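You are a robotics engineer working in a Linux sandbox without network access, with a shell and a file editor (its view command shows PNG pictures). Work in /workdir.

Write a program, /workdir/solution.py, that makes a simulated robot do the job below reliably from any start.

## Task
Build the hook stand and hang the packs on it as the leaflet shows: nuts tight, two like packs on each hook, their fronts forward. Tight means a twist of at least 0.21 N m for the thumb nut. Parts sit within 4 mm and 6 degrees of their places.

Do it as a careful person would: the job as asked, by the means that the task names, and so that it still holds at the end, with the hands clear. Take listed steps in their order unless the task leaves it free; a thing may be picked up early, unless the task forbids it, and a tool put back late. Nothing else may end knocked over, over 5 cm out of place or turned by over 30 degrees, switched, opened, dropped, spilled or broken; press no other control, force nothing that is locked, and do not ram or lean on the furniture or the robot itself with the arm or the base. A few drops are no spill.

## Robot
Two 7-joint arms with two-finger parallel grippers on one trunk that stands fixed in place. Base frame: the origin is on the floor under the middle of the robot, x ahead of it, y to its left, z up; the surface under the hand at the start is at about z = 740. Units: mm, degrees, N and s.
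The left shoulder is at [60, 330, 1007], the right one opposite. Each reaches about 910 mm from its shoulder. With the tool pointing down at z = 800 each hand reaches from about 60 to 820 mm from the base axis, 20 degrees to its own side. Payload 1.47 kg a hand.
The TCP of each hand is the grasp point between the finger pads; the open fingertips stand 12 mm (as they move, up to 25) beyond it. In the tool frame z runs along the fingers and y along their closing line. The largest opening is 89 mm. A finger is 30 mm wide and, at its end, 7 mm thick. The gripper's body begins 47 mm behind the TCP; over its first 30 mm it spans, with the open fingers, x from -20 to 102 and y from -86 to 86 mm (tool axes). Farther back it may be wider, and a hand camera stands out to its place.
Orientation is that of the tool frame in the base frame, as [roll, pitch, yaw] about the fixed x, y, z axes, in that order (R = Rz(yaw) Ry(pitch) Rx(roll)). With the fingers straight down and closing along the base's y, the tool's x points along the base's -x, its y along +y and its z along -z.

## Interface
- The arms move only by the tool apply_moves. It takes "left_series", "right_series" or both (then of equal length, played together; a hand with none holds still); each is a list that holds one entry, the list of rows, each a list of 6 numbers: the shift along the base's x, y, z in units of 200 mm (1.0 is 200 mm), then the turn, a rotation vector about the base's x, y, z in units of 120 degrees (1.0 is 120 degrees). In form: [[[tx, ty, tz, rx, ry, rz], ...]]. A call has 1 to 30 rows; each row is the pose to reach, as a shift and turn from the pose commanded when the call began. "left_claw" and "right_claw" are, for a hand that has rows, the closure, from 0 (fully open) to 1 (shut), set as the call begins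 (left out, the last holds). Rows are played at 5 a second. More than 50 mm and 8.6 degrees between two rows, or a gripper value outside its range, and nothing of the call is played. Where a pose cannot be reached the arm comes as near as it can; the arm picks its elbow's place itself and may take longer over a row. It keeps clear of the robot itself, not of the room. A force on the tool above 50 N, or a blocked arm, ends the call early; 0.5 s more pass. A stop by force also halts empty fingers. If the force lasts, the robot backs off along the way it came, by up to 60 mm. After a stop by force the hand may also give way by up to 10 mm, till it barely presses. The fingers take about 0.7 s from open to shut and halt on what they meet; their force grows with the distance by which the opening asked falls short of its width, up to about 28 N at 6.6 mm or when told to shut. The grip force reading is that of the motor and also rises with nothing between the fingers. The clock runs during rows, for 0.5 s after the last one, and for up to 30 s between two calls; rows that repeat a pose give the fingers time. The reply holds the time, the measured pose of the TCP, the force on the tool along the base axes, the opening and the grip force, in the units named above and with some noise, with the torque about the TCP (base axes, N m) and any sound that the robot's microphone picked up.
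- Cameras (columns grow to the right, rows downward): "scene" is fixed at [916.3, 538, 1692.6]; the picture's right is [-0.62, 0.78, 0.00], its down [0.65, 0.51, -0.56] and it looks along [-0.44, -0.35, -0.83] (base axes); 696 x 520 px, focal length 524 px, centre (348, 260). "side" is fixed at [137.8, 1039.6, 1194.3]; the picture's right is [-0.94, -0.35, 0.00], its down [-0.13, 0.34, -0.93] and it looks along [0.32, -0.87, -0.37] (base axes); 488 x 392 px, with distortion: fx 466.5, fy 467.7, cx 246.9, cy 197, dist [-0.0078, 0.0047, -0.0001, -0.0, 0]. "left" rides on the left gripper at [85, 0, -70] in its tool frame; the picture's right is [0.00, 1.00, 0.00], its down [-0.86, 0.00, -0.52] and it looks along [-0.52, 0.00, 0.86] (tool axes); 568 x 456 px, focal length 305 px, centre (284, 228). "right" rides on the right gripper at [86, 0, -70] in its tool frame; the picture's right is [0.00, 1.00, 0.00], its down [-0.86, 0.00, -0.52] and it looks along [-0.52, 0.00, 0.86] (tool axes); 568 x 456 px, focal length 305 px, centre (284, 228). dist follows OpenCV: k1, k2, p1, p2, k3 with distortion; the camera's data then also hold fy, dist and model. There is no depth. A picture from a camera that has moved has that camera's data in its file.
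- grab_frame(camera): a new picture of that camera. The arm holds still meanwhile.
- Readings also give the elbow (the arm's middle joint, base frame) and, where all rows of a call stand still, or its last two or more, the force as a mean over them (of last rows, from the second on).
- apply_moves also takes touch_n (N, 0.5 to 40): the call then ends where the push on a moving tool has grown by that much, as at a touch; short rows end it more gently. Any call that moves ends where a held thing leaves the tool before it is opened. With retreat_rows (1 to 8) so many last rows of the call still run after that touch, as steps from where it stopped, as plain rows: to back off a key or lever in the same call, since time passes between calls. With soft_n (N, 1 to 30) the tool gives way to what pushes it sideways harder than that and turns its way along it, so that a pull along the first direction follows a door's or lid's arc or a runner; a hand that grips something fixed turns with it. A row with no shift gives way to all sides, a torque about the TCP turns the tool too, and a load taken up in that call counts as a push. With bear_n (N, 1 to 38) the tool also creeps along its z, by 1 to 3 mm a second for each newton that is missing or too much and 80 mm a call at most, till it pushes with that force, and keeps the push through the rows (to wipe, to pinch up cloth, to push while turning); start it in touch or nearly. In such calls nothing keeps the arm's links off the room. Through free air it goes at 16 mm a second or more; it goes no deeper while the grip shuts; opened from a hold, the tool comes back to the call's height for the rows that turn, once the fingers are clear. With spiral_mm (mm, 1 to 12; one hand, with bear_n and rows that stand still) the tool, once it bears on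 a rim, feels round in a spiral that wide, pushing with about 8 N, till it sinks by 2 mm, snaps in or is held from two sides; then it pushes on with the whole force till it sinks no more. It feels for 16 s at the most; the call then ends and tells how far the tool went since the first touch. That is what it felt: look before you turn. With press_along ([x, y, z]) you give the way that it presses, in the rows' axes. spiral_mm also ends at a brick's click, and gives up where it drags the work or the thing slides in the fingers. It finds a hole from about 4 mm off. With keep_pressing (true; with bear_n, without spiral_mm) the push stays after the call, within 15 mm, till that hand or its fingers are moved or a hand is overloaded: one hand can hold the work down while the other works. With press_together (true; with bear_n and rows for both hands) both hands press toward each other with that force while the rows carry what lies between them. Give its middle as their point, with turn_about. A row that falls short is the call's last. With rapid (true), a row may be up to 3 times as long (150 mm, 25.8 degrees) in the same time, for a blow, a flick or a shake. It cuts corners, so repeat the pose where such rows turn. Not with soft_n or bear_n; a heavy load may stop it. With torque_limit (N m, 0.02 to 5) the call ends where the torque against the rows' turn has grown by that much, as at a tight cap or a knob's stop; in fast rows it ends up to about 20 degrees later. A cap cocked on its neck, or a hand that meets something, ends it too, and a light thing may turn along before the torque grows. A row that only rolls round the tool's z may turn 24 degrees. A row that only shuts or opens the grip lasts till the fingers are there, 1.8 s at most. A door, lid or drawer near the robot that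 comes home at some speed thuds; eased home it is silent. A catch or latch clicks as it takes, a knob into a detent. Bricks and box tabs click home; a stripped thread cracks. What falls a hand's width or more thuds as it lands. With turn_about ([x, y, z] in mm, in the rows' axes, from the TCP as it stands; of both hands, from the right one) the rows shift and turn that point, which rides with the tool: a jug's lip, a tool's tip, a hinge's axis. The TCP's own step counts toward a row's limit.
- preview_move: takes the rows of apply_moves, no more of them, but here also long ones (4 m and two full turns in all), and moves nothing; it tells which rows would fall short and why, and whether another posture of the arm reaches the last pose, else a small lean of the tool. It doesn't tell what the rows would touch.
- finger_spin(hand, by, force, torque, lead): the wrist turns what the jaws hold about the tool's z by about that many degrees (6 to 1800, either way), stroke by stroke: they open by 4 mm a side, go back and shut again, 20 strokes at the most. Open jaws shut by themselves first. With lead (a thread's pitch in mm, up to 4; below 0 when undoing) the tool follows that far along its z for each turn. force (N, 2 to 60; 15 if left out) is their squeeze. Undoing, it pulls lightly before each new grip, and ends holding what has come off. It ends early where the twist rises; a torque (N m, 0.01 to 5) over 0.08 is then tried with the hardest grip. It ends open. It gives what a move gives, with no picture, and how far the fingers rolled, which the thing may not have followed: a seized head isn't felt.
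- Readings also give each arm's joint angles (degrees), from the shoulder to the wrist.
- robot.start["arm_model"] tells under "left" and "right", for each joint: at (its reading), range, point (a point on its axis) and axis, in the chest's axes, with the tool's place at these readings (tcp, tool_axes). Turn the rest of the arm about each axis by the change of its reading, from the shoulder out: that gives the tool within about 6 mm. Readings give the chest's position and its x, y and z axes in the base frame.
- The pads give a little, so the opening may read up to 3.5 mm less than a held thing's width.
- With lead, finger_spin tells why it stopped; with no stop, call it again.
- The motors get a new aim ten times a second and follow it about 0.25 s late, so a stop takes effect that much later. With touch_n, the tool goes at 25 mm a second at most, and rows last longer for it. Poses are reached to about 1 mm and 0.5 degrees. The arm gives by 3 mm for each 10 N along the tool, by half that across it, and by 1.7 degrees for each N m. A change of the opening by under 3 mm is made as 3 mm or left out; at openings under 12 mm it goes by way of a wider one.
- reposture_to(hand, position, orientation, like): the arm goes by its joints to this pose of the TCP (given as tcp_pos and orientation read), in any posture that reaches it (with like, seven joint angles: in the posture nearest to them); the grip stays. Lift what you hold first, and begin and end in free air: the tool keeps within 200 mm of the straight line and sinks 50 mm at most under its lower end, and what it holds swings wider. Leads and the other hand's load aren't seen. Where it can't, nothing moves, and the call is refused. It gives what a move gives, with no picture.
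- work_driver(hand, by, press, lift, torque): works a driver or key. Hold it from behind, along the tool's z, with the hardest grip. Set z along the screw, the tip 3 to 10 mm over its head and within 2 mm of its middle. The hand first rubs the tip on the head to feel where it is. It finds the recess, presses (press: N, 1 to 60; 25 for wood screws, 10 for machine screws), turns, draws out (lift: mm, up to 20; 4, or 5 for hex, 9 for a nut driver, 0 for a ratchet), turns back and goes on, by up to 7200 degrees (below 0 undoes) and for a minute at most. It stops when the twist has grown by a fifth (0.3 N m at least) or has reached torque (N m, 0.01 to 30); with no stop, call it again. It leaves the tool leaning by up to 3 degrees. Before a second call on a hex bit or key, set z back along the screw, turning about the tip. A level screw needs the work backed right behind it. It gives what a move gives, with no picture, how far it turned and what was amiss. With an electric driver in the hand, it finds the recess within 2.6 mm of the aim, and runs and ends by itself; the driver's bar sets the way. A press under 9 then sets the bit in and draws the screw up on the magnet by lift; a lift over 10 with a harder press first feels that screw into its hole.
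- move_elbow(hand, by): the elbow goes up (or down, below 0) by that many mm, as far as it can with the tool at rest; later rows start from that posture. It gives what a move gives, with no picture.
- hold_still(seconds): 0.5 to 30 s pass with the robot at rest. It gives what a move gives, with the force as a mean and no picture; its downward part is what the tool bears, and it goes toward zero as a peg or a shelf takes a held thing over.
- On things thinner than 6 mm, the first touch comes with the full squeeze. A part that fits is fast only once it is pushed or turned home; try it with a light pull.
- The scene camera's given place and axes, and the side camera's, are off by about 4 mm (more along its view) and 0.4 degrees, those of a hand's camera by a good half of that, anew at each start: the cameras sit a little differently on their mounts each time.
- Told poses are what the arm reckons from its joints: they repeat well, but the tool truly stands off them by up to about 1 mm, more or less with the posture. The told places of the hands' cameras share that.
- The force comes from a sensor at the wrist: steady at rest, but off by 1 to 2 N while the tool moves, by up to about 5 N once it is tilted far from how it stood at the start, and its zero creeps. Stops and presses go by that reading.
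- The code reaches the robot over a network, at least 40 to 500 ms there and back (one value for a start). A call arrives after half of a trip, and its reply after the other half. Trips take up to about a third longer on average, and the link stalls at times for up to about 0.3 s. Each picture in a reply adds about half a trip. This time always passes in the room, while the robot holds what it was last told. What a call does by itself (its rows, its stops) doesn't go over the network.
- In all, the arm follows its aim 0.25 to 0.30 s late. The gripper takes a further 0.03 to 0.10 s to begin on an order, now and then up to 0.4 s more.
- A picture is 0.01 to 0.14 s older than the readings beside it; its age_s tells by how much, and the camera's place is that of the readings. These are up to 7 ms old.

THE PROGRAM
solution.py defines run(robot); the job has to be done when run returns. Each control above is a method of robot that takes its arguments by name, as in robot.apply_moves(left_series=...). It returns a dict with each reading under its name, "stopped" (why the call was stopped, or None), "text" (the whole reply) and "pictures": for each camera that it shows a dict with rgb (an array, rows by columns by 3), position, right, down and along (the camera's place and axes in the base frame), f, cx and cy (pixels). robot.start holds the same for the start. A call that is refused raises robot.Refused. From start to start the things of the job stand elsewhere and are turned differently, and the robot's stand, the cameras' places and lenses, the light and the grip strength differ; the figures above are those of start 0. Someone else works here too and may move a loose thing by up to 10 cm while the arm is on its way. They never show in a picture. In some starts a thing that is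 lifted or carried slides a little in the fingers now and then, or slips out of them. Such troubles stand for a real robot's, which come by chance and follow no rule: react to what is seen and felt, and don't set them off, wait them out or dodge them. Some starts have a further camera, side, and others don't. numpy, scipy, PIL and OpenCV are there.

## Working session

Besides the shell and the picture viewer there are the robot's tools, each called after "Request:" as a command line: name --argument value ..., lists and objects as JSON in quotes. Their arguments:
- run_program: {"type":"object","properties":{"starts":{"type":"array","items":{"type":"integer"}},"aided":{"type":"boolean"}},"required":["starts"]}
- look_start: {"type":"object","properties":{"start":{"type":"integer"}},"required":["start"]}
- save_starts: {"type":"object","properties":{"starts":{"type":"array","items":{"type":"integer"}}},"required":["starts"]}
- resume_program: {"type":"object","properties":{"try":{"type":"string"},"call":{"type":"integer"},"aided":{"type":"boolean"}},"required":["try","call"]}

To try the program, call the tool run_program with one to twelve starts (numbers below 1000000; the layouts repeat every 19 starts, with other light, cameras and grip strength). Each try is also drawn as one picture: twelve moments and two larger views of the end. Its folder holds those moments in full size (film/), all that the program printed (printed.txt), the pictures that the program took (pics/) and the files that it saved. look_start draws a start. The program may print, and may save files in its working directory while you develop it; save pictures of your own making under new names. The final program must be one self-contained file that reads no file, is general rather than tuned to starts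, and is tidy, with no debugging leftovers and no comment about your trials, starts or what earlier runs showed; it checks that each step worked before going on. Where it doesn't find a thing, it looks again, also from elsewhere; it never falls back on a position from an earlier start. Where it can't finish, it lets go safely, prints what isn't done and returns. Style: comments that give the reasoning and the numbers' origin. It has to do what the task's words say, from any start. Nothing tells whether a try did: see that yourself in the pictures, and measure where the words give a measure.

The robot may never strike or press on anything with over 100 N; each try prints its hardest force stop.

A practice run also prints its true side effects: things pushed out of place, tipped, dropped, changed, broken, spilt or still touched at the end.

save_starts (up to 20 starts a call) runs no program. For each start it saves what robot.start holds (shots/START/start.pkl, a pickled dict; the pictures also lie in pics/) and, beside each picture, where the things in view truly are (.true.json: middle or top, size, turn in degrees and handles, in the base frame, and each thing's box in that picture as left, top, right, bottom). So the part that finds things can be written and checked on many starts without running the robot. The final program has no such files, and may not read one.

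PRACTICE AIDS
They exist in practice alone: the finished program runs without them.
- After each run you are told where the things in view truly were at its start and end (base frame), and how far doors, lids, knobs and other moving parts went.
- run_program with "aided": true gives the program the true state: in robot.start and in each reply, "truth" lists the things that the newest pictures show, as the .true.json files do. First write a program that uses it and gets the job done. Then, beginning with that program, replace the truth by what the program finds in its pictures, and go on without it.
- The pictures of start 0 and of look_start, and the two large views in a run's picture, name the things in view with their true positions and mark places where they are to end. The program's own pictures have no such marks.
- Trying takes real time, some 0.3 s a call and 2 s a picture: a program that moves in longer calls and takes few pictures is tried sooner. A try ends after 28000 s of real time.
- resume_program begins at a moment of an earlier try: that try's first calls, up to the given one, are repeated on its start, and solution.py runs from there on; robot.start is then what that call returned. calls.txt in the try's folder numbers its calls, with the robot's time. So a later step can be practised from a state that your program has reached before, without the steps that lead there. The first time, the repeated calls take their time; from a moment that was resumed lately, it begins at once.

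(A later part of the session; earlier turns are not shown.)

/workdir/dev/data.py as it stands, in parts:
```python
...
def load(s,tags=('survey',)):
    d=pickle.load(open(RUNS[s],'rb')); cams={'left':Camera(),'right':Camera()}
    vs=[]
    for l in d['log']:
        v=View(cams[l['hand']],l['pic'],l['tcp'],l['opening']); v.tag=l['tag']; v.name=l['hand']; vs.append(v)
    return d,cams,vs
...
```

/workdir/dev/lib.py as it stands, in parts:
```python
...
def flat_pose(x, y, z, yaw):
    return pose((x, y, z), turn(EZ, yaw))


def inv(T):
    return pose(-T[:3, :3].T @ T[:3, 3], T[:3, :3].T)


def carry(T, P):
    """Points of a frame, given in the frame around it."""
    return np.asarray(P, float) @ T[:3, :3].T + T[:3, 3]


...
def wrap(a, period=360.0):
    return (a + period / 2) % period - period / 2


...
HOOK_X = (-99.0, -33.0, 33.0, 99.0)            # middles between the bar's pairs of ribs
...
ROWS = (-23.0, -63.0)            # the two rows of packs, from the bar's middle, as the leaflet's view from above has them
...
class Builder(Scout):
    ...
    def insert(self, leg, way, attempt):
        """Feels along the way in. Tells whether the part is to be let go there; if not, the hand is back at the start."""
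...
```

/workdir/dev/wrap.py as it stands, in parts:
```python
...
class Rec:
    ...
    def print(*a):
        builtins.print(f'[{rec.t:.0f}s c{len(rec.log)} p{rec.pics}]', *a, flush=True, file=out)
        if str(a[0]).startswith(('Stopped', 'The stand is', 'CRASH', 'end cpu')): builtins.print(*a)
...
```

Request:
run_program --starts '[1,2,3,4,7,10,11,13,15,16,17,18]' --aided true

```text
start 1: the program ran to its end; ended at 1764 s after 551 calls; force stops 0; side effects: none; picture: runs/016_start1/film.png
truly, at the start (base frame, mm): hook stand base middle [566.0, -35.0, 759.0], turned -92.0 degrees; square post middle [605.0, 350.0, 827.0], turned -90.0 degrees; square post middle [605.0, 280.0, 827.0], turned -90.0 degrees; crossbar middle [330.0, -95.0, 752.0], turned -94.0 degrees; saddle hook middle [671.0, 157.0, 756.0], turned 171.0 degrees; hair tie pack middle [570.0, -260.0, 789.0], turned 33.0 degrees; hair tie pack middle [387.0, -356.0, 789.0], turned 85.0 degrees; saddle hook middle [548.0, 444.0, 756.0], turned -178.0 degrees; hair clip pack middle [688.0, -146.0, 789.0], turned -99.0 degrees; hair clip pack middle [483.0, -244.0, 789.0], turned -42.0 degrees; saddle hook middle [730.0, 328.0, 756.0], turned 101.0 degrees; shower cap pack middle [627.0, -356.0, 789.0], turned -102.0 degrees; shower cap pack middle [431.0, -156.0, 789.0], turned 2.0 degrees; saddle hook middle [409.0, 260.0, 764.0], turned -145.0 degrees; hair net pack middle [676.0, -248.0, 789.0], turned 171.0 degrees; hair net pack middle [379.0, -494.0, 789.0], turned 29.0 degrees
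truly, at the end (base frame, mm): hook stand base middle [566.0, -35.0, 759.0], turned -92.0 degrees; square post middle [615.0, 110.0, 826.0], turned -94.0 degrees; square post middle [606.0, -182.0, 826.0], turned -94.0 degrees; crossbar middle [611.0, -35.0, 887.0], turned -92.0 degrees; saddle hook middle [572.0, -132.0, 890.0], turned -92.0 degrees; hair tie pack middle [553.0, 64.0, 841.0], turned -92.0 degrees; hair tie pack middle [593.0, 62.0, 842.0], turned -92.0 degrees; saddle hook middle [576.0, 0.0, 890.0], turned -92.0 degrees; hair clip pack middle [550.0, 1.0, 841.0], turned -93.0 degrees; hair clip pack middle [590.0, 0.0, 842.0], turned -93.0 degrees; saddle hook middle [578.0, 63.0, 890.0], turned -92.0 degrees; shower cap pack middle [590.0, -67.0, 842.0], turned -92.0 degrees; shower cap pack middle [549.0, -65.0, 841.0], turned -93.0 degrees; saddle hook middle [574.0, -67.0, 890.0], turned -92.0 degrees; hair net pack middle [587.0, -133.0, 842.0], turned -92.0 degrees; hair net pack middle [546.0, -132.0, 841.0], turned -92.0 degrees
The stand is built and all packs hang on it.
end cpu 222

start 2: the program ran to its end; ended at 1696 s after 596 calls; force stops 0; side effects: none; picture: runs/016_start2/film.png
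truly, at the start (base frame, mm): hook stand base middle [529.0, -79.0, 759.0], turned -87.0 degrees; square post middle [605.0, 300.0, 827.0], turned -90.0 degrees; square post middle [605.0, 230.0, 827.0], turned -90.0 degrees; crossbar middle [390.0, -137.0, 752.0], turned -88.0 degrees; saddle hook middle [484.0, 178.0, 764.0], turned -130.0 degrees; hair tie pack middle [586.0, -350.0, 789.0], turned -68.0 degrees; hair tie pack middle [442.0, -426.0, 789.0], turned 3.0 degrees; saddle hook middle [331.0, -13.0, 756.0], turned 176.0 degrees; hair clip pack middle [442.0, -542.0, 789.0], turned 25.0 degrees; hair clip pack middle [652.0, -282.0, 789.0], turned 104.0 degrees; saddle hook middle [701.0, 213.0, 756.0], turned 82.0 degrees; shower cap pack middle [596.0, -442.0, 789.0], turned -58.0 degrees; shower cap pack middle [688.0, -457.0, 789.0], turned -10.0 degrees; saddle hook middle [585.0, 413.0, 756.0], turned -140.0 degrees; hair net pack middle [474.0, -360.0, 789.0], turned -167.0 degrees; hair net pack middle [529.0, -433.0, 789.0], turned -94.0 degrees
truly, at the end (base frame, mm): hook stand base middle [529.0, -78.0, 759.0], turned -87.0 degrees; square post middle [565.0, 70.0, 826.0], turned -88.0 degrees; square post middle [582.0, -222.0, 826.0], turned -179.0 degrees; crossbar middle [573.0, -76.0, 887.0], turned 94.0 degrees; saddle hook middle [535.0, -45.0, 890.0], turned -86.0 degrees; hair tie pack middle [502.0, 19.0, 841.0], turned -86.0 degrees; hair tie pack middle [547.0, 22.0, 842.0], turned -89.0 degrees; saddle hook middle [531.0, 20.0, 890.0], turned -86.0 degrees; hair clip pack middle [549.0, -44.0, 842.0], turned -87.0 degrees; hair clip pack middle [509.0, -47.0, 841.0], turned -81.0 degrees; saddle hook middle [543.0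, -176.0, 890.0], turned -86.0 degrees; shower cap pack middle [553.0, -109.0, 842.0], turned -89.0 degrees; shower cap pack middle [511.0, -113.0, 841.0], turned -85.0 degrees; saddle hook middle [539.0, -111.0, 890.0], turned -86.0 degrees; hair net pack middle [516.0, -178.0, 841.0], turned -86.0 degrees; hair net pack middle [556.0, -175.0, 842.0], turned -86.0 degrees
Stopped: the back yellow pack cannot be put in place.
end cpu 208

start 3: the simulator could not run this start; take another

start 4: the program ran to its end; ended at 1279 s after 371 calls; force stops 0; side effects: none; picture: runs/016_start4/film.png
truly, at the start (base frame, mm): hook stand base middle [615.0, -40.0, 759.0], turned -90.0 degrees; square post middle [705.0, 350.0, 827.0], turned -90.0 degrees; square post middle [705.0, 280.0, 827.0], turned -90.0 degrees; crossbar middle [517.0, -2.0, 752.0], turned -91.0 degrees; saddle hook middle [647.0, 425.0, 756.0], turned 136.0 degrees; hair tie pack middle [653.0, -353.0, 789.0], turned 166.0 degrees; hair tie pack middle [741.0, -462.0, 789.0], turned 164.0 degrees; saddle hook middle [409.0, 289.0, 756.0], turned -147.0 degrees; hair clip pack middle [534.0, -324.0, 789.0], turned 123.0 degrees; hair clip pack middle [438.0, -172.0, 789.0], turned -120.0 degrees; saddle hook middle [733.0, 99.0, 756.0], turned -8.0 degrees; shower cap pack middle [461.0, -527.0, 789.0], turned 18.0 degrees; shower cap pack middle [709.0, -277.0, 789.0], turned 165.0 degrees; saddle hook middle [754.0, -32.0, 756.0], turned 81.0 degrees; hair net pack middle [646.0, -422.0, 789.0], turned -62.0 degrees; hair net pack middle [624.0, -252.0, 789.0], turned 137.0 degrees
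truly, at the end (base frame, mm): hook stand base middle [607.0, -37.0, 759.0], turned -87.0 degrees; square post middle [644.0, 112.0, 826.0], turned -90.0 degrees; square post middle [659.0, -180.0, 826.0], turned -90.0 degrees; crossbar middle [653.0, -34.0, 887.0], turned -87.0 degrees; saddle hook middle [615.0, -4.0, 892.0], turned -87.0 degrees; hair tie pack middle [653.0, -353.0, 789.0], turned 166.0 degrees; hair tie pack middle [741.0, -462.0, 789.0], turned 164.0 degrees; saddle hook middle [612.0, 62.0, 892.0], turned -87.0 degrees; hair clip pack middle [534.0, -324.0, 789.0], turned 123.0 degrees; hair clip pack middle [438.0, -172.0, 789.0], turned -120.0 degrees; saddle hook middle [619.0, -70.0, 892.0], turned -87.0 degrees; shower cap pack middle [461.0, -527.0, 789.0], turned 18.0 degrees; shower cap pack middle [709.0, -277.0, 789.0], turned 165.0 degrees; saddle hook middle [469.0, 11.0, 756.0], turned 150.0 degrees; hair net pack middle [646.0, -422.0, 789.0], turned -62.0 degrees; hair net pack middle [624.0, -252.0, 789.0], turned 137.0 degrees
Stopped: the crossbar cannot be put in place.
end cpu 229

start 7: the simulator could not run this start; take another

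start 10: the program ran to its end; ended at 1620 s after 510 calls; force stops 0; side effects: none; picture: runs/016_start10/film.png
truly, at the start (base frame, mm): hook stand base middle [515.0, -90.0, 759.0], turned -90.0 degrees; square post middle [605.0, 300.0, 827.0], turned -90.0 degrees; square post middle [605.0, 230.0, 827.0], turned -90.0 degrees; crossbar middle [364.0, -75.0, 752.0], turned 104.0 degrees; saddle hook middle [493.0, 405.0, 756.0], turned -105.0 degrees; hair tie pack middle [589.0, -469.0, 789.0], turned 81.0 degrees; hair tie pack middle [383.0, -426.0, 789.0], turned -41.0 degrees; saddle hook middle [438.0, 213.0, 764.0], turned 27.0 degrees; hair clip pack middle [619.0, -368.0, 789.0], turned -62.0 degrees; hair clip pack middle [628.0, -263.0, 789.0], turned -36.0 degrees; saddle hook middle [705.0, 216.0, 756.0], turned -180.0 degrees; shower cap pack middle [523.0, -564.0, 789.0], turned 18.0 degrees; shower cap pack middle [413.0, -518.0, 789.0], turned -100.0 degrees; saddle hook middle [647.0, -91.0, 756.0], turned 89.0 degrees; hair net pack middle [412.0, -626.0, 789.0], turned -21.0 degrees; hair net pack middle [662.0, -481.0, 789.0], turned -14.0 degrees
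truly, at the end (base frame, mm): hook stand base middle [515.0, -90.0, 759.0], turned -90.0 degrees; square post middle [560.0, 56.0, 826.0], turned -93.0 degrees; square post middle [560.0, -235.0, 826.0], turned 178.0 degrees; crossbar middle [560.0, -89.0, 887.0], turned 90.0 degrees; saddle hook middle [524.0, -122.0, 890.0], turned -90.0 degrees; hair tie pack middle [498.0, 11.0, 841.0], turned -90.0 degrees; hair tie pack middle [540.0, 12.0, 842.0], turned -92.0 degrees; saddle hook middle [524.0, 11.0, 890.0], turned -90.0 degrees; hair clip pack middle [540.0, -54.0, 842.0], turned -91.0 degrees; hair clip pack middle [496.0, -56.0, 841.0], turned -88.0 degrees; saddle hook middle [524.0, -55.0, 890.0], turned -90.0 degrees; shower cap pack middle [496.0, -123.0, 841.0], turned -89.0 degrees; shower cap pack middle [537.0, -121.0, 842.0], turned -91.0 degrees; saddle hook middle [524.0, -188.0, 890.0], turned -90.0 degrees; hair net pack middle [498.0, -188.0, 841.0], turned -89.0 degrees; hair net pack middle [540.0, -188.0, 842.0], turned -90.0 degrees
The stand is built and all packs hang on it.
end cpu 204

start 11: the program ran to its end; ended at 1272 s after 362 calls; force stops 0; side effects: none; picture: runs/016_start11/film.png
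truly, at the start (base frame, mm): hook stand base middle [465.0, -40.0, 759.0], turned -90.0 degrees; square post middle [555.0, 350.0, 827.0], turned -90.0 degrees; square post middle [555.0, 280.0, 827.0], turned -90.0 degrees; crossbar middle [277.0, -85.0, 752.0], turned 83.0 degrees; saddle hook middle [330.0, 141.0, 756.0], turned 94.0 degrees; hair tie pack middle [377.0, -411.0, 789.0], turned -21.0 degrees; hair tie pack middle [339.0, -513.0, 789.0], turned -137.0 degrees; saddle hook middle [354.0, 19.0, 756.0], turned 158.0 degrees; hair clip pack middle [358.0, -205.0, 789.0], turned -103.0 degrees; hair clip pack middle [530.0, -253.0, 789.0], turned 141.0 degrees; saddle hook middle [477.0, 255.0, 764.0], turned -115.0 degrees; shower cap pack middle [484.0, -341.0, 789.0], turned 82.0 degrees; shower cap pack middle [312.0, -306.0, 789.0], turned 177.0 degrees; saddle hook middle [586.0, 91.0, 756.0], turned 166.0 degrees; hair net pack middle [438.0, -464.0, 789.0], turned 176.0 degrees; hair net pack middle [610.0, -230.0, 789.0], turned -47.0 degrees
truly, at the end (base frame, mm): hook stand base middle [465.0, -40.0, 759.0], turned -90.0 degrees; square post middle [510.0, 106.0, 826.0], turned -93.0 degrees; square post middle [510.0, -185.0, 826.0], turned 178.0 degrees; crossbar middle [511.0, -40.0, 887.0], turned 90.0 degrees; saddle hook middle [474.0, -8.0, 890.0], turned -90.0 degrees; hair tie pack middle [377.0, -411.0, 789.0], turned -21.0 degrees; hair tie pack middle [490.0, 60.0, 842.0], turned -90.0 degrees; saddle hook middle [474.0, 60.0, 890.0], turned -90.0 degrees; hair clip pack middle [490.0, -8.0, 842.0], turned -90.0 degrees; hair clip pack middle [530.0, -253.0, 789.0], turned 141.0 degrees; saddle hook middle [475.0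, -138.0, 892.0], turned -90.0 degrees; shower cap pack middle [484.0, -341.0, 789.0], turned 82.0 degrees; shower cap pack middle [312.0, -306.0, 789.0], turned 177.0 degrees; saddle hook middle [475.0, -72.0, 892.0], turned -91.0 degrees; hair net pack middle [438.0, -464.0, 789.0], turned 176.0 degrees; hair net pack middle [610.0, -230.0, 789.0], turned -47.0 degrees
Stopped: the back blue pack cannot be put in place.
end cpu 296

start 13: the program ran to its end; ended at 2055 s after 695 calls; force stops 0; side effects: none; picture: runs/016_start13/film.png
truly, at the start (base frame, mm): hook stand base middle [600.0, -59.0, 759.0], turned -91.0 degrees; square post middle [655.0, 400.0, 827.0], turned -90.0 degrees; square post middle [655.0, 330.0, 827.0], turned -90.0 degrees; crossbar middle [441.0, 31.0, 752.0], turned -94.0 degrees; saddle hook middle [422.0, 483.0, 750.0], turned 91.0 degrees; hair tie pack middle [479.0, -414.0, 789.0], turned -5.0 degrees; hair tie pack middle [544.0, -481.0, 789.0], turned -69.0 degrees; saddle hook middle [643.0, 190.0, 756.0], turned -105.0 degrees; hair clip pack middle [613.0, -291.0, 789.0], turned 85.0 degrees; hair clip pack middle [709.0, 62.0, 789.0], turned 97.0 degrees; saddle hook middle [677.0, 272.0, 764.0], turned 86.0 degrees; shower cap pack middle [383.0, -300.0, 789.0], turned -122.0 degrees; shower cap pack middle [396.0, -233.0, 789.0], turned 172.0 degrees; saddle hook middle [571.0, 315.0, 764.0], turned 18.0 degrees; hair net pack middle [497.0, -106.0, 789.0], turned -95.0 degrees; hair net pack middle [434.0, -173.0, 789.0], turned 173.0 degrees
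truly, at the end (base frame, mm): hook stand base middle [598.0, -58.0, 759.0], turned -90.0 degrees; square post middle [643.0, -204.0, 826.0], turned -92.0 degrees; square post middle [643.0, 87.0, 826.0], turned -92.0 degrees; crossbar middle [643.0, -58.0, 887.0], turned -90.0 degrees; saddle hook middle [607.0, -157.0, 890.0], turned -90.0 degrees; hair tie pack middle [583.0, 41.0, 841.0], turned -92.0 degrees; hair tie pack middle [620.0, 40.0, 842.0], turned -91.0 degrees; saddle hook middle [606.0, -26.0, 890.0], turned -90.0 degrees; hair clip pack middle [622.0, -26.0, 842.0], turned -92.0 degrees; hair clip pack middle [582.0, -26.0, 841.0], turned -90.0 degrees; saddle hook middle [606.0, -92.0, 890.0], turned -90.0 degrees; shower cap pack middle [621.0, -91.0, 842.0], turned -93.0 degrees; shower cap pack middle [580.0, -93.0, 840.0], turned -89.0 degrees; saddle hook middle [606.0, 40.0, 890.0], turned -90.0 degrees; hair net pack middle [580.0, -157.0, 841.0], turned -90.0 degrees; hair net pack middle [620.0, -157.0, 842.0], turned -90.0 degrees
The stand is built and all packs hang on it.
end cpu 349

start 15: the program ran to its end; ended at 1238 s after 382 calls; force stops 0; side effects: none; picture: runs/016_start15/film.png
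truly, at the start (base frame, mm): hook stand base middle [444.0, -77.0, 759.0], turned -90.0 degrees; square post middle [555.0, 300.0, 827.0], turned -90.0 degrees; square post middle [555.0, 230.0, 827.0], turned -90.0 degrees; crossbar middle [313.0, -74.0, 752.0], turned 89.0 degrees; saddle hook middle [439.0, 141.0, 764.0], turned -120.0 degrees; hair tie pack middle [309.0, -361.0, 789.0], turned -100.0 degrees; hair tie pack middle [511.0, -348.0, 789.0], turned 144.0 degrees; saddle hook middle [639.0, 224.0, 756.0], turned 12.0 degrees; hair clip pack middle [583.0, -201.0, 789.0], turned 130.0 degrees; hair clip pack middle [432.0, -289.0, 789.0], turned -152.0 degrees; saddle hook middle [476.0, 298.0, 764.0], turned 93.0 degrees; shower cap pack middle [450.0, -505.0, 789.0], turned -151.0 degrees; shower cap pack middle [292.0, -277.0, 789.0], turned -45.0 degrees; saddle hook middle [617.0, 375.0, 756.0], turned 75.0 degrees; hair net pack middle [621.0, -377.0, 789.0], turned 144.0 degrees; hair net pack middle [300.0, -464.0, 789.0], turned -140.0 degrees
truly, at the end (base frame, mm): hook stand base middle [444.0, -77.0, 759.0], turned -90.0 degrees; square post middle [489.0, -223.0, 826.0], turned 177.0 degrees; square post middle [489.0, 69.0, 826.0], turned 179.0 degrees; crossbar middle [488.0, -77.0, 887.0], turned -90.0 degrees; saddle hook middle [452.0, -45.0, 892.0], turned -90.0 degrees; hair tie pack middle [309.0, -361.0, 789.0], turned -100.0 degrees; hair tie pack middle [511.0, -348.0, 789.0], turned 144.0 degrees; saddle hook middle [890.0, 155.0, 750.0], turned -85.0 degrees; hair clip pack middle [583.0, -201.0, 789.0], turned 130.0 degrees; hair clip pack middle [432.0, -289.0, 789.0], turned -152.0 degrees; saddle hook middle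 [452.0, -110.0, 892.0], turned -90.0 degrees; shower cap pack middle [450.0, -505.0, 789.0], turned -151.0 degrees; shower cap pack middle [292.0, -277.0, 789.0], turned -45.0 degrees; saddle hook middle [453.0, 21.0, 892.0], turned -91.0 degrees; hair net pack middle [621.0, -377.0, 789.0], turned 144.0 degrees; hair net pack middle [300.0, -464.0, 789.0], turned -140.0 degrees
Stopped: the hook 4 cannot be put in place.
end cpu 200

start 16: the program ran to its end; ended at 1644 s after 549 calls; force stops 0; side effects: none; picture: runs/016_start16/film.png
truly, at the start (base frame, mm): hook stand base middle [561.0, -20.0, 759.0], turned -87.0 degrees; square post middle [605.0, 400.0, 827.0], turned -90.0 degrees; square post middle [605.0, 330.0, 827.0], turned -90.0 degrees; crossbar middle [384.0, -34.0, 752.0], turned 76.0 degrees; saddle hook middle [521.0, 234.0, 764.0], turned -62.0 degrees; hair tie pack middle [369.0, -336.0, 789.0], turned 101.0 degrees; hair tie pack middle [626.0, -248.0, 789.0], turned 15.0 degrees; saddle hook middle [634.0, 467.0, 756.0], turned 55.0 degrees; hair clip pack middle [530.0, -340.0, 789.0], turned -43.0 degrees; hair clip pack middle [506.0, -254.0, 789.0], turned -176.0 degrees; saddle hook middle [481.0, 311.0, 764.0], turned 87.0 degrees; shower cap pack middle [607.0, -313.0, 789.0], turned 42.0 degrees; shower cap pack middle [510.0, -494.0, 789.0], turned -20.0 degrees; saddle hook middle [521.0, 434.0, 764.0], turned -156.0 degrees; hair net pack middle [643.0, -385.0, 789.0], turned 126.0 degrees; hair net pack middle [423.0, -426.0, 789.0], turned 114.0 degrees
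truly, at the end (base frame, mm): hook stand base middle [561.0, -20.0, 759.0], turned -87.0 degrees; square post middle [614.0, -163.0, 826.0], turned -90.0 degrees; square post middle [598.0, 128.0, 826.0], turned -89.0 degrees; crossbar middle [606.0, -18.0, 887.0], turned 93.0 degrees; saddle hook middle [572.0, -53.0, 890.0], turned -87.0 degrees; hair tie pack middle [580.0, 81.0, 842.0], turned -89.0 degrees; hair tie pack middle [538.0, 77.0, 841.0], turned -87.0 degrees; saddle hook middle [568.0, 13.0, 890.0], turned -87.0 degrees; hair clip pack middle [582.0, 14.0, 842.0], turned -88.0 degrees; hair clip pack middle [539.0, 11.0, 841.0], turned -87.0 degrees; saddle hook middle [576.0, -119.0, 890.0], turned -87.0 degrees; shower cap pack middle [546.0, -54.0, 841.0], turned -87.0 degrees; shower cap pack middle [586.0, -51.0, 842.0], turned -88.0 degrees; saddle hook middle [565.0, 79.0, 890.0], turned -87.0 degrees; hair net pack middle [591.0, -118.0, 842.0], turned -87.0 degrees; hair net pack middle [551.0, -119.0, 841.0], turned -88.0 degrees
Stopped: the back blue pack cannot be put in place.
end cpu 204

start 17: the program ran to its end; ended at 1529 s after 514 calls; force stops 0; side effects: none; picture: runs/016_start17/film.png
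truly, at the start (base frame, mm): hook stand base middle [507.0, -70.0, 759.0], turned 1.0 degrees; square post middle [555.0, 400.0, 827.0], turned -90.0 degrees; square post middle [555.0, 330.0, 827.0], turned -90.0 degrees; crossbar middle [296.0, 47.0, 752.0], turned 102.0 degrees; saddle hook middle [608.0, 504.0, 756.0], turned 143.0 degrees; hair tie pack middle [493.0, -194.0, 789.0], turned -127.0 degrees; hair tie pack middle [458.0, -321.0, 789.0], turned -29.0 degrees; saddle hook middle [433.0, 432.0, 764.0], turned 90.0 degrees; hair clip pack middle [330.0, -222.0, 789.0], turned 95.0 degrees; hair clip pack middle [578.0, -181.0, 789.0], turned -9.0 degrees; saddle hook middle [412.0, 182.0, 756.0], turned -118.0 degrees; shower cap pack middle [264.0, -211.0, 789.0], turned -164.0 degrees; shower cap pack middle [542.0, -453.0, 789.0], turned -65.0 degrees; saddle hook middle [323.0, 310.0, 764.0], turned 12.0 degrees; hair net pack middle [673.0, -368.0, 789.0], turned 72.0 degrees; hair net pack middle [298.0, -304.0, 789.0], turned 69.0 degrees
truly, at the end (base frame, mm): hook stand base middle [507.0, -70.0, 759.0], turned 1.0 degrees; square post middle [653.0, -23.0, 826.0], turned -91.0 degrees; square post middle [360.0, -27.0, 826.0], turned 178.0 degrees; crossbar middle [506.0, -26.0, 887.0], turned -179.0 degrees; saddle hook middle [474.0, -62.0, 890.0], turned 1.0 degrees; hair tie pack middle [407.0, -50.0, 842.0], turned 0.0 degrees; hair tie pack middle [408.0, -85.0, 841.0], turned 0.0 degrees; saddle hook middle [606.0, -60.0, 890.0], turned 1.0 degrees; hair clip pack middle [473.0, -47.0, 842.0], turned -2.0 degrees; hair clip pack middle [474.0, -86.0, 841.0], turned -1.0 degrees; saddle hook middle [408.0, -64.0, 890.0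], turned 1.0 degrees; shower cap pack middle [540.0, -46.0, 842.0], turned -1.0 degrees; shower cap pack middle [542.0, -82.0, 841.0], turned 1.0 degrees; saddle hook middle [541.0, -61.0, 890.0], turned 1.0 degrees; hair net pack middle [606.0, -48.0, 842.0], turned 1.0 degrees; hair net pack middle [607.0, -86.0, 841.0], turned 0.0 degrees
Stopped: the back yellow pack cannot be put in place.
end cpu 216

start 18: the program ran to its end; ended at 1589 s after 510 calls; force stops 0; side effects: none; picture: runs/016_start18/film.png
truly, at the start (base frame, mm): hook stand base middle [553.0, -72.0, 759.0], turned 131.0 degrees; square post middle [605.0, 300.0, 827.0], turned -90.0 degrees; square post middle [605.0, 230.0, 827.0], turned -90.0 degrees; crossbar middle [365.0, -90.0, 752.0], turned -90.0 degrees; saddle hook middle [450.0, 274.0, 764.0], turned 102.0 degrees; hair tie pack middle [576.0, -384.0, 789.0], turned -136.0 degrees; hair tie pack middle [591.0, -457.0, 789.0], turned 115.0 degrees; saddle hook middle [305.0, 35.0, 756.0], turned -154.0 degrees; hair clip pack middle [380.0, -309.0, 789.0], turned -1.0 degrees; hair clip pack middle [571.0, -310.0, 789.0], turned 134.0 degrees; saddle hook middle [616.0, 170.0, 764.0], turned 63.0 degrees; shower cap pack middle [357.0, -500.0, 789.0], turned -4.0 degrees; shower cap pack middle [426.0, -578.0, 789.0], turned -81.0 degrees; saddle hook middle [569.0, 384.0, 756.0], turned 59.0 degrees; hair net pack middle [465.0, -389.0, 789.0], turned -98.0 degrees; hair net pack middle [687.0, -429.0, 789.0], turned 72.0 degrees
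truly, at the end (base frame, mm): hook stand base middle [553.0, -72.0, 759.0], turned 131.0 degrees; square post middle [615.0, -212.0, 826.0], turned -142.0 degrees; square post middle [424.0, 9.0, 826.0], turned -142.0 degrees; crossbar middle [520.0, -101.0, 887.0], turned -49.0 degrees; saddle hook middle [613.0, -153.0, 890.0], turned 131.0 degrees; hair tie pack middle [634.0, -136.0, 841.0], turned 131.0 degrees; hair tie pack middle [604.0, -162.0, 842.0], turned 130.0 degrees; saddle hook middle [570.0, -103.0, 890.0], turned 131.0 degrees; hair clip pack middle [589.0, -87.0, 841.0], turned 130.0 degrees; hair clip pack middle [558.0, -114.0, 842.0], turned 129.0 degrees; saddle hook middle [483.0, -3.0, 890.0], turned 131.0 degrees; shower cap pack middle [516.0, -63.0, 842.0], turned 129.0 degrees; shower cap pack middle [546.0, -36.0, 841.0], turned 131.0 degrees; saddle hook middle [526.0, -53.0, 890.0], turned 131.0 degrees; hair net pack middle [504.0, 14.0, 841.0], turned 131.0 degrees; hair net pack middle [473.0, -12.0, 842.0], turned 131.0 degrees
Stopped: the back yellow pack cannot be put in place.
end cpu 234
```

```bash
cd /workdir; cat dev/lg.sh; for s in 2 16 17 18; do echo "== $s"; grep -n "review\|Setback\|sits\|pack " runs/016_start$s/log.txt | awk '/review/{r=1} r' | grep -v "review.* 0\.[4-9][0-9] [01]\.[0-9] " | cut -d: -f2- | cut -c1-120 | head -24; done
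```

```text
#!/bin/bash
# compact log of a try
grep -v "stop: apply_moves stopped in row .* changed by as much\|twist at the wrist\|review.* 0\.[5-9]. [01]\.. " /workdir/runs/$1/log.txt | sed 's/ cpu [0-9]*$//; s/ degrees off its place.//; s/ \+/ /g; s/\. / /g; s/Setback: /! /; s/Not done.*//' | cut -c1-170
== 2
[1604s c551 p175] review crossbar 0.87 2.0 0.3
[1604s c551 p175] review hook 2 0.76 3.0 2.5
[1611s c555 p177] The hook 2 sits 0.9 mm and 3.2 degrees off its place.
[1611s c555 p177] review hook 3 0.72 2.2 3.6
[1618s c559 p179] The back pink pack sits 3.6 mm and 3.9 degrees off its place.
[1618s c559 p179] review back yellow pack 0.84 2.0 3.4
[1624s c563 p181] The back yellow pack sits 3.7 mm and 179.4 degrees off its place.
[1635s c568 p183] The back blue pack sits 4.2 mm and 3.1 degrees off its place.
[1647s c573 p185] The front yellow pack sits 4.5 mm and 6.8 degrees off its place.
[1647s c573 p185] Setback: no grip brings a part to the place of the back yellow pack.
[1653s c577 p187] The back yellow pack sits 4.0 mm and 179.7 degrees off its place.
[1653s c577 p187] Setback: no grip brings a part to the place of the back yellow pack.
[1660s c581 p189] The back yellow pack sits 4.1 mm and 179.6 degrees off its place.
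[1660s c581 p189] Setback: no grip brings a part to the place of the back yellow pack.
[1667s c585 p191] The back yellow pack sits 4.1 mm and 179.1 degrees off its place.
[1667s c585 p191] Setback: no grip brings a part to the place of the back yellow pack.
[1679s c590 p193] The back yellow pack sits 3.9 mm and 179.5 degrees off its place.
[1679s c590 p193] Setback: no grip brings a part to the place of the back yellow pack.
[1690s c595 p195] The back yellow pack sits 4.0 mm and 179.6 degrees off its place.
[1690s c595 p195] Setback: no grip brings a part to the place of the back yellow pack.
[1690s c595 p195] Stopped: the back yellow pack cannot be put in place.
== 16
[1526s c508 p164] review left nut 0.63 2.6 0.8
[1533s c512 p166] The left nut sits 1.2 mm and 0.4 degrees off its place.
[1547s c517 p168] The back pink pack sits 1.9 mm and 4.2 degrees off its place.
[1559s c522 p170] The back blue pack sits 2.5 mm and 178.2 degrees off its place.
[1559s c522 p170] Setback: no grip brings a part to the place of the back blue pack.
[1577s c527 p172] The back blue pack sits 2.4 mm and 177.7 degrees off its place.
[1577s c527 p172] Setback: no grip brings a part to the place of the back blue pack.
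[1594s c532 p174] The back blue pack sits 1.8 mm and 178.6 degrees off its place.
[1594s c532 p174] Setback: no grip brings a part to the place of the back blue pack.
[1608s c537 p176] The back blue pack sits 1.4 mm and 178.7 degrees off its place.
[1608s c537 p176] Setback: no grip brings a part to the place of the back blue pack.
[1622s c542 p178] The back blue pack sits 1.6 mm and 178.6 degrees off its place.
[1622s c542 p178] Setback: no grip brings a part to the place of the back blue pack.
[1635s c547 p180] The back blue pack sits 1.5 mm and 178.6 degrees off its place.
[1635s c547 p180] Setback: no grip brings a part to the place of the back blue pack.
[1635s c547 p180] Stopped: the back blue pack cannot be put in place.
== 17
[1444s c485 p160] review back pink pack 0.73 2.3 2.5
[1444s c485 p160] review back yellow pack 0.62 2.3 4.1
[1450s c489 p162] The back yellow pack sits 40.1 mm and 2.2 degrees off its place.
[1450s c489 p162] review back blue pack 0.53 2.1 2.6
[1450s c489 p162] review front yellow pack 0.21 0.6 0.7
[1460s c493 p164] The front yellow pack sits 4.2 mm and 4.7 degrees off its place.
[1460s c493 p164] review front purple pack 0.68 2.1 0.6
[1460s c493 p164] Setback: no grip brings a part to the place of the back yellow pack.
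[1475s c497 p166] The back yellow pack sits 39.5 mm and 2.1 degrees off its place.
[1475s c497 p166] Setback: no grip brings a part to the place of the back yellow pack.
[1488s c501 p168] The back yellow pack sits 39.1 mm and 2.4 degrees off its place.
[1488s c501 p168] Setback: no grip brings a part to the place of the back yellow pack.
[1502s c505 p170] The back yellow pack sits 39.4 mm and 2.2 degrees off its place.
[1502s c505 p170] Setback: no grip brings a part to the place of the back yellow pack.
[1511s c509 p172] The back yellow pack sits 39.0 mm and 2.1 degrees off its place.
[1511s c509 p172] Setback: no grip brings a part to the place of the back yellow pack.
[1522s c513 p174] The back yellow pack sits 39.2 mm and 1.8 degrees off its place.
[1522s c513 p174] Setback: no grip brings a part to the place of the back yellow pack.
[1522s c513 p174] Stopped: the back yellow pack cannot be put in place.
== 18
[1517s c481 p158] The back pink pack sits 1.3 mm and 3.5 degrees off its place.
[1525s c485 p160] The back yellow pack sits 1.0 mm and 178.1 degrees off its place.
[1533s c489 p162] The back blue pack sits 1.2 mm and 178.8 degrees off its place.
[1533s c489 p162] Setback: no grip brings a part to the place of the back yellow pack.
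[1543s c493 p164] The back yellow pack sits 1.0 mm and 177.7 degrees off its place.
[1543s c493 p164] Setback: no grip brings a part to the place of the back yellow pack.
[1552s c497 p166] The back yellow pack sits 1.7 mm and 178.1 degrees off its place.
[1552s c497 p166] Setback: no grip brings a part to the place of the back yellow pack.
[1562s c501 p168] The back yellow pack sits 1.8 mm and 177.9 degrees off its place.
[1562s c501 p168] Setback: no grip brings a part to the place of the back yellow pack.
[1571s c505 p170] The back yellow pack sits 2.0 mm and 178.2 degrees off its place.
[1571s c505 p170] Setback: no grip brings a part to the place of the back yellow pack.
[1581s c509 p172] The back yellow pack sits 1.8 mm and 177.9 degrees off its place.
[1581s c509 p172] Setback: no grip brings a part to the place of the back yellow pack.
[1581s c509 p172] Stopped: the back yellow pack cannot be put in place.
```

```bash
cd /workdir && ls runs/016_start2 | head -20; cat > dev/endtruth.py <<'E'
"""errors of the parts at the end of aided tries, in the base's frame"""
import sys,pickle; sys.path.insert(0,'/workdir/dev')
from lib import *
np.set_printoptions(suppress=True,linewidth=200)
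for name in sys.argv[1:]:
    d=pickle.load(open(f'/workdir/runs/{name}/rec.pkl','rb')); last={}
    trs=[r['truth'] for n,k,r in d['log'] if not isinstance(r,str) and r.get('truth')]
    tr=max(trs[-12:][::-1],key=len)
    g=lambda k:[t for t in tr if k in t['name']]
    b=g('base')[0]; B=flat_pose(*b['centre'][:2],740,b['yaw']); out=[]
    for t in g('pack'):
        p=carry(inv(B),t['centre'])-(0,45,0); row=int(p[1]<-43); i=np.argmin(abs(np.array(HOOK_X)-p[0]))
        if p[2]>80: out.append((row,i,f"({p[0]-HOOK_X[i]:.0f},{p[1]-ROWS[row]:.0f}|{wrap(t['yaw']-b['yaw']):.0f},{t['tilt']})"))
    print(name,' '.join(o[2] for o in sorted(out)),'hooks',[t['tilt'] for t in g('saddle')])
E
python dev/endtruth.py 016_start{1,2,10,13,16,17,18} 013_start0
```

```text
calls.txt
film
film.png
log.txt
pics
printed.txt
rec.pkl
solution.py
016_start1 (1,2|0,3) (-3,1|-1,4) (-2,3|0,1) (-2,2|0,1) (1,2|0,1) (-2,1|-1,2) (-2,2|-1,2) (-1,1|0,1) hooks [3, 3, 3, 3]
016_start2 (0,1|-2,3) (0,-0|0,4) (-1,0|-2,4) (-1,-0|1,1) (1,-4|1,3) (1,-0|6,4) (1,-2|2,2) (0,-0|1,1) hooks [3, 3, 3, 3]
016_start10 (-3,3|-2,2) (-3,3|-1,4) (-2,0|-1,4) (-1,3|0,1) (-2,1|0,1) (-1,-1|2,2) (0,-1|1,2) (-1,1|1,2) hooks [3, 3, 3, 3]
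016_start13 (1,0|-1,1) (1,2|-2,1) (0,1|-3,4) (0,0|0,2) (0,3|-2,3) (1,2|0,1) (2,0|1,2) (0,0|0,1) hooks [4, 4, 4, 4]
016_start16 (-1,2|-2,4) (0,1|-1,4) (-1,1|-1,4) (0,3|0,1) (1,0|0,2) (1,-2|0,1) (0,1|0,1) (-1,3|-1,2) hooks [3, 3, 3, 3]
016_start17 (-1,-0|-1,3) (-1,2|-3,3) (0,1|-2,3) (0,-2|0,1) (-0,5|-1,2) (-0,3|-2,2) (2,5|0,1) (1,0|-1,1) hooks [4, 4, 4, 4]
016_start18 (-2,-1|-1,4) (-2,2|-2,3) (-2,0|-2,3) (-1,-1|0,1) (-2,-1|0,4) (-2,1|-1,2) (-1,-0|0,1) (-2,-1|0,1) hooks [3, 3, 3, 3]
013_start0 (-1,2|-2,3) (-1,3|-3,3) (-1,3|1,2) (2,1|0,1) (-0,6|0,4) (-0,7|-2,2) (-1,3|0,4) (1,7|0,1) hooks [4, 4, 4, 4]
```

View /workdir/runs/016_start2/film.png

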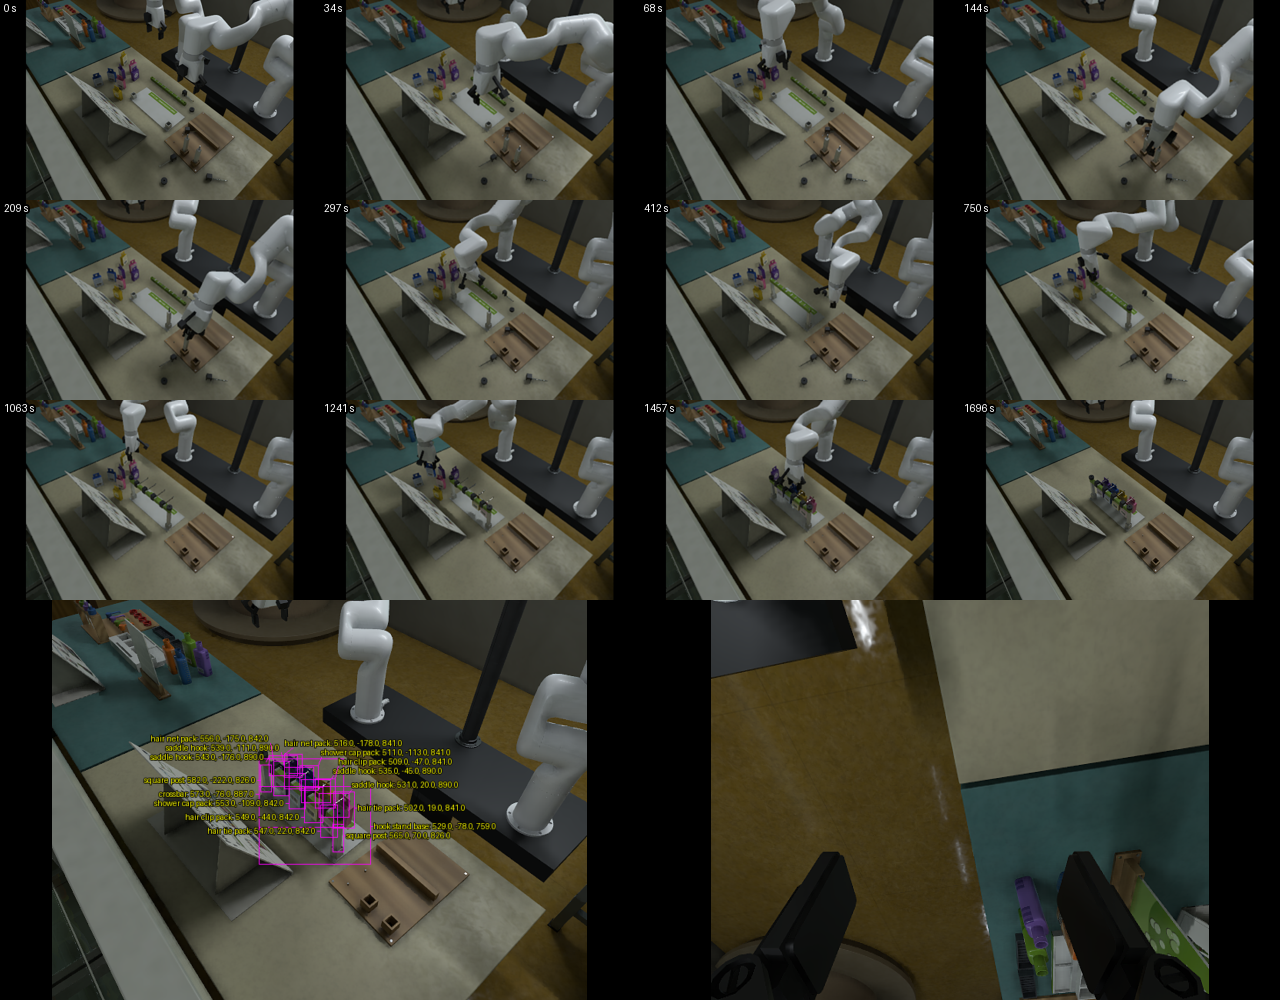

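```bash
cd /workdir && for s in 2 17; do echo "== $s"; bash dev/lg.sh 016_start$s | awk '/review/{exit} /pack/{p=1} p' | cut -c1-125; done; for s in 4 11 15; do echo "== $s"; bash dev/lg.sh 016_start$s | tail -28 | cut -c1-150; done
```

```text
== 2
[1067s c330 p109] right pink pack [ 441 -427 738.] -> back pink pack cost 3.5 tilts 7 8 G [ 0 -11 82.]
[1121s c347 p113] The back pink pack sits 2.8 mm and 1.2
[1133s c351 p115] right yellow pack [ 440 -543 738.] -> back yellow pack cost 5.5 tilts 0 0 G [ 0 -9 82.]
[1154s c358 p117] in hand [ 1.8 0.1 -0.8] [ 0 -3 -0.]
[1181s c368 p119] The back yellow pack sits 3.5 mm and 1.2
[1181s c368 p119] examine yellow pack: moved 3.3 mm 1 deg, up [0.01 0.01 1 ]
[1181s c368 p119] right yellow pack [553 -46 791.] -> back yellow pack cost 15.0 tilts 8 8 G [ 0 -8 84.]
[1210s c381 p122] The back yellow pack sits 0.6 mm and 0.7
[1218s c385 p124] The hook 3 sits 0.6 mm and 0.7
[1227s c389 p126] right blue pack [ 595 -442 738.] -> back blue pack cost 3.8 tilts 0 0 G [ 0 -5 82.]
[1269s c405 p130] The back blue pack sits 2.7 mm and 0.9
[1279s c409 p132] The hook 4 sits 1.4 mm and 0.5
[1286s c413 p134] right purple pack [ 527 -434 738.] -> back purple pack cost 4.7 tilts 0 0 G [ 0 -9 82.]
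[1328s c430 p138] The back purple pack sits 2.0 mm and 1.2
[1335s c434 p140] right pink pack [ 586 -352 740.] -> front pink pack cost 0.2 tilts 0 0 G [ 0 -5 77.]
[1354s c441 p142] in hand [-0.7 0.2 -0.1] [ 0.1 3.7 -0 ]
[1370s c449 p144] The front pink pack sits 3.0 mm and 1.3
[1370s c449 p144] examine pink pack: moved 3.2 mm 1 deg, up [0.02 0.01 1 ]
[1379s c453 p146] right yellow pack [ 651 -282 738.] -> front yellow pack cost 5.5 tilts 0 0 G [ 0 -5 82.]
[1417s c469 p150] The front yellow pack sits 0.8 mm and 1.1
[1426s c473 p152] right blue pack [ 687 -457 737.] -> front blue pack cost 2.6 tilts 0 0 G [ 0 -5 82.]
[1466s c488 p156] The front blue pack sits 3.5 mm and 0.7
[1466s c488 p156] examine blue pack: moved 3.8 mm 1 deg, up [-0 0.01 1 ]
[1466s c488 p156] right blue pack [ 512 -114 790.] -> front blue pack cost 8.1 tilts 1 0 G [ 0 -5 82.]
[1490s c500 p159] The front blue pack sits 3.4 mm and 0.7
[1490s c500 p159] examine blue pack: moved 3.6 mm 1 deg, up [-0 0.01 1 ]
[1490s c500 p159] right blue pack [ 511 -114 790.] -> front blue pack cost 8.2 tilts 1 0 G [ 0 -5 82.]
[1516s c512 p162] The front blue pack sits 3.3 mm and 0.9
[1516s c512 p162] examine blue pack: moved 3.3 mm 1 deg, up [0 0.01 1 ]
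[1524s c516 p164] right purple pack [ 473 -361 740.] -> front purple pack cost 3.2 tilts 0 0 G [ 0 -5 82.]
[1559s c531 p168] The front purple pack sits 3.2 mm and 0.5
[1559s c531 p168] examine purple pack: moved 3.0 mm 1 deg, up [-0 0.01 1 ]
[1559s c531 p168] right purple pack [ 516 -179 791.] -> front purple pack cost 9.7 tilts 1 0 G [ 0 -5 82.]
[1589s c543 p171] The front purple pack sits 2.9 mm and 0.7
== 17
[1006s c304 p102] left pink pack [ 493 -194 739.] -> back pink pack cost 3.2 tilts 0 0 G [ 0 -9 82.]
[1057s c321 p106] The back pink pack sits 1.9 mm and 0.8
[1068s c325 p108] left yellow pack [ 329 -222 739.] -> back yellow pack cost 4.2 tilts 0 0 G [ 0 -9 82.]
[1109s c341 p112] The back yellow pack sits 1.3 mm and 0.7
[1119s c345 p114] left blue pack [ 264 -211 739.] -> back blue pack cost 4.1 tilts 0 0 G [ 0 -9 82.]
[1164s c362 p118] The back blue pack sits 1.7 mm and 0.7
[1180s c367 p120] The hook 4 sits 0.6 mm and 0.8
[1188s c371 p122] right purple pack [ 671 -368 739.] -> back purple pack cost 4.9 tilts 0 0 G [ 0 -9 82.]
[1233s c388 p126] The back purple pack sits 1.5 mm and 0.9
[1244s c392 p128] The hook 1 sits 0.4 mm and 1.7
[1251s c396 p130] right pink pack [ 457 -320 740.] -> front pink pack cost 0.5 tilts 0 0 G [ 0 -5 77.]
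[1288s c411 p134] The front pink pack sits 2.3 mm and 1.2
[1294s c415 p136] The hook 2 sits 0.6 mm and 1.9
[1304s c419 p138] right yellow pack [ 577 -180 739.] -> front yellow pack cost 4.3 tilts 0 0 G [ 0 -5 82.]
[1320s c426 p140] in hand [-0 -0.2 0.1] [ 0 2.8 -0 ]
[1334s c434 p142] The front yellow pack sits 1.5 mm and 2.1
[1341s c438 p144] The hook 3 sits 1.3 mm and 2.0
[1351s c442 p146] right blue pack [ 540 -454 739.] -> front blue pack cost 2.8 tilts 1 0 G [ 0 -5 82.]
[1387s c457 p150] The front blue pack sits 2.5 mm and 1.9
[1394s c461 p152] right purple pack [ 296 -304 740.] -> front purple pack cost 6.4 tilts 8 8 G [ 0 -7 82.]
[1411s c468 p154] in hand [-0.1 -0.2 -0 ] [-0 2.9 -0 ]
[1427s c476 p156] The front purple pack sits 1.7 mm and 0.7
== 4
[814s c220 p72] The hook 1 sits 1.5 mm and 0.3
[825s c224 p74] left hook [621 399 740.] -> hook 2 cost 6.9 tilts 7 8 G [-2 0 37.]
[864s c240 p78] The hook 2 sits 0.9 mm and 0.6
[892s c244 p80] left hook [738 134 740.] -> spot cost 2.2 tilts 0 0 G [ 0 0 37.]
[929s c259 p84] left hook [451 39 740.] -> hook 3 cost 8.0 tilts 15 15 G [-4 0 37.]
[956s c266 p86] in hand [-0.7 -0.1 0.4] [-0.2 5.5 0.3]
[973s c275 p88] The hook 3 sits 0.9 mm and 0.3
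[995s c280 p90] left hook [718 -27 740.] -> spot cost 30.1 tilts 52 53 G [23 0 39.]
[1086s c309 p96] The bar is not where it was.
[1086s c309 p96] ! the crossbar is not to be seen in its place.
[1130s c320 p101] ! no grip brings a part to the place of the crossbar.
[1140s c324 p103] examine bar: moved 4.5 mm 1 deg, up [-0 0.02 -1 ]
[1140s c324 p103] ! no grip brings a part to the place of the crossbar.
[1154s c328 p105] examine bar: moved 15.5 mm 179 deg, up [ 0 -0 1.]
[1154s c328 p105] right bar [653 -33 875.] -> spot cost 9.4 tilts 0 0 G [76 0 32.]
[1193s c337 p106] ! the bar does not come free.
[1199s c341 p108] The crossbar sits 9.2 mm and 2.7
[1199s c341 p108] right bar [653 -33 875.] -> spot cost 11.5 tilts 1 0 G [76 0 37.]
[1222s c350 p109] ! the bar does not come free.
[1230s c354 p111] The crossbar sits 9.8 mm and 2.4
[1230s c354 p111] right bar [653 -33 875.] -> spot cost 12.9 tilts 0 0 G [10 0 32.]
[1250s c360 p112] ! the fingers did not get hold of the bar.
[1256s c364 p114] The crossbar sits 9.1 mm and 2.7
[1256s c364 p114] right bar [653 -33 875.] -> spot cost 17.4 tilts 0 0 G [56 0 32.]
[1273s c370 p115] ! the fingers did not get hold of the bar.
[1273s c370 p115] Stopped: the crossbar cannot be put in place.
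[1279s c371 p115] 
[1279s c371 p115] end
== 11
[510s c171 p60] The right post sits 1.0 mm and 2.5
[517s c175 p62] right nut [600 -49 740.] -> right nut cost 2.8 tilts 0 0 G [ 0 0 29.]
[701s c194 p66] The right nut sits 0.9 mm and 0.6
[708s c198 p68] The crossbar sits 1.1 mm and 0.3
[715s c202 p70] right hook [340 -14 740.] -> hook 1 cost 2.4 tilts 0 0 G [ 0 0 37.]
[737s c209 p72] in hand [ 1.4 -0 -7.1] [ 0.1 -2.5 -0.2]
[755s c218 p74] The hook 1 sits 1.4 mm and 0.5
[762s c222 p76] right hook [294 138 740.] -> hook 2 cost 2.6 tilts 0 0 G [ 0 0 37.]
[800s c239 p80] The hook 2 sits 0.5 mm and 0.8
[807s c243 p82] right hook [576 57 740.] -> hook 3 cost 4.3 tilts 8 8 G [-2 0 37.]
[846s c259 p86] The hook 3 sits 1.5 mm and 0.7
[859s c263 p88] right hook [508 242 747.] -> hook 4 cost 4.6 tilts 10 8 G [ 2 0 37.]
[893s c279 p92] The hook 4 sits 1.2 mm and 0.6
[903s c283 p94] right pink pack [ 339 -512 740.] -> back pink pack cost 3.2 tilts 0 0 G [ 0 -9 82.]
[928s c290 p96] in hand [ 1.2 -0.1 -2 ] [-0 -2 0.]
[955s c300 p98] The back pink pack sits 2.7 mm and 0.7
[971s c304 p100] right yellow pack [ 358 -204 740.] -> back yellow pack cost 3.6 tilts 0 0 G [ 0 -9 82.]
[991s c311 p102] in hand [ 0.7 0.1 -1.6] [ 0.1 -1.2 0 ]
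[1019s c321 p104] The back yellow pack sits 1.8 mm and 1.0
[1019s c321 p104] ! no grip brings a part to the place of the back blue pack.
[1065s c329 p108] ! no grip brings a part to the place of the back blue pack.
[1110s c337 p112] ! no grip brings a part to the place of the back blue pack.
[1154s c345 p116] ! no grip brings a part to the place of the back blue pack.
[1198s c353 p120] ! no grip brings a part to the place of the back blue pack.
[1239s c361 p124] ! no grip brings a part to the place of the back blue pack.
[1239s c361 p124] Stopped: the back blue pack cannot be put in place.
[1272s c362 p124] 
[1272s c362 p124] end
== 15
[476s c204 p74] left nut [367 425 740.] -> left nut cost 4.7 tilts 3 0 G [ 0 0 29.]
[667s c223 p78] The left nut sits 0.6 mm and 0.5
[682s c229 p80] The right post sits 0.8 mm and 1.0
[692s c233 p82] right nut [509 173 748.] -> right nut cost 2.0 tilts 0 0 G [ 0 0 29.]
[873s c252 p86] The right nut sits 1.2 mm and 0.9
[873s c252 p86] left hook [582 384 740.] -> hook 1 cost 7.5 tilts 0 0 G [ 0 0 37.]
[922s c270 p90] The hook 1 sits 1.5 mm and 0.9
[932s c274 p92] left hook [609 224 739.] -> hook 2 cost 8.6 tilts 22 23 G [ 6 0 36.]
[955s c280 p93] stop: apply_moves stopped in row 10 (left hand): the held thing left the tool; the commanded pose is now the
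[955s c280 p93] ! the hook slipped out of the fingers.
[955s c280 p93] The hook is not where it was.
[1044s c305 p105] left hook [470 123 748.] -> hook 2 cost 11.6 tilts 7 8 G [-3 0 44.]
[1068s c314 p107] in hand [ 0.6 -0.1 -3.3] [0 2 0.]
[1086s c323 p109] The hook 2 sits 0.9 mm and 0.4
[1086s c323 p109] left hook [439 295 748.] -> spot cost 6.4 tilts 0 0 G [ 0 -17 43.]
[1118s c331 p111] in hand [ -9.1 0.1 -11.1] [-0 18 0.]
[1137s c341 p114] examine hook: moved 10.1 mm 0 deg, up [-0 0 1.]
[1137s c341 p114] left hook [719 240 740.] -> hook 3 cost 8.8 tilts 22 22 G [-6 0 36.]
[1182s c358 p118] The hook 3 sits 0.6 mm and 0.5
[1182s c358 p118] ! no grip brings a part to the place of the hook 4.
[1201s c364 p120] ! no grip brings a part to the place of the hook 4.
[1210s c368 p122] ! no grip brings a part to the place of the hook 4.
[1218s c372 p124] ! no grip brings a part to the place of the hook 4.
[1224s c376 p126] ! no grip brings a part to the place of the hook 4.
[1229s c380 p128] ! no grip brings a part to the place of the hook 4.
[1229s c380 p128] Stopped: the hook 4 cannot be put in place.
[1238s c382 p128] 
[1238s c382 p128] end
```

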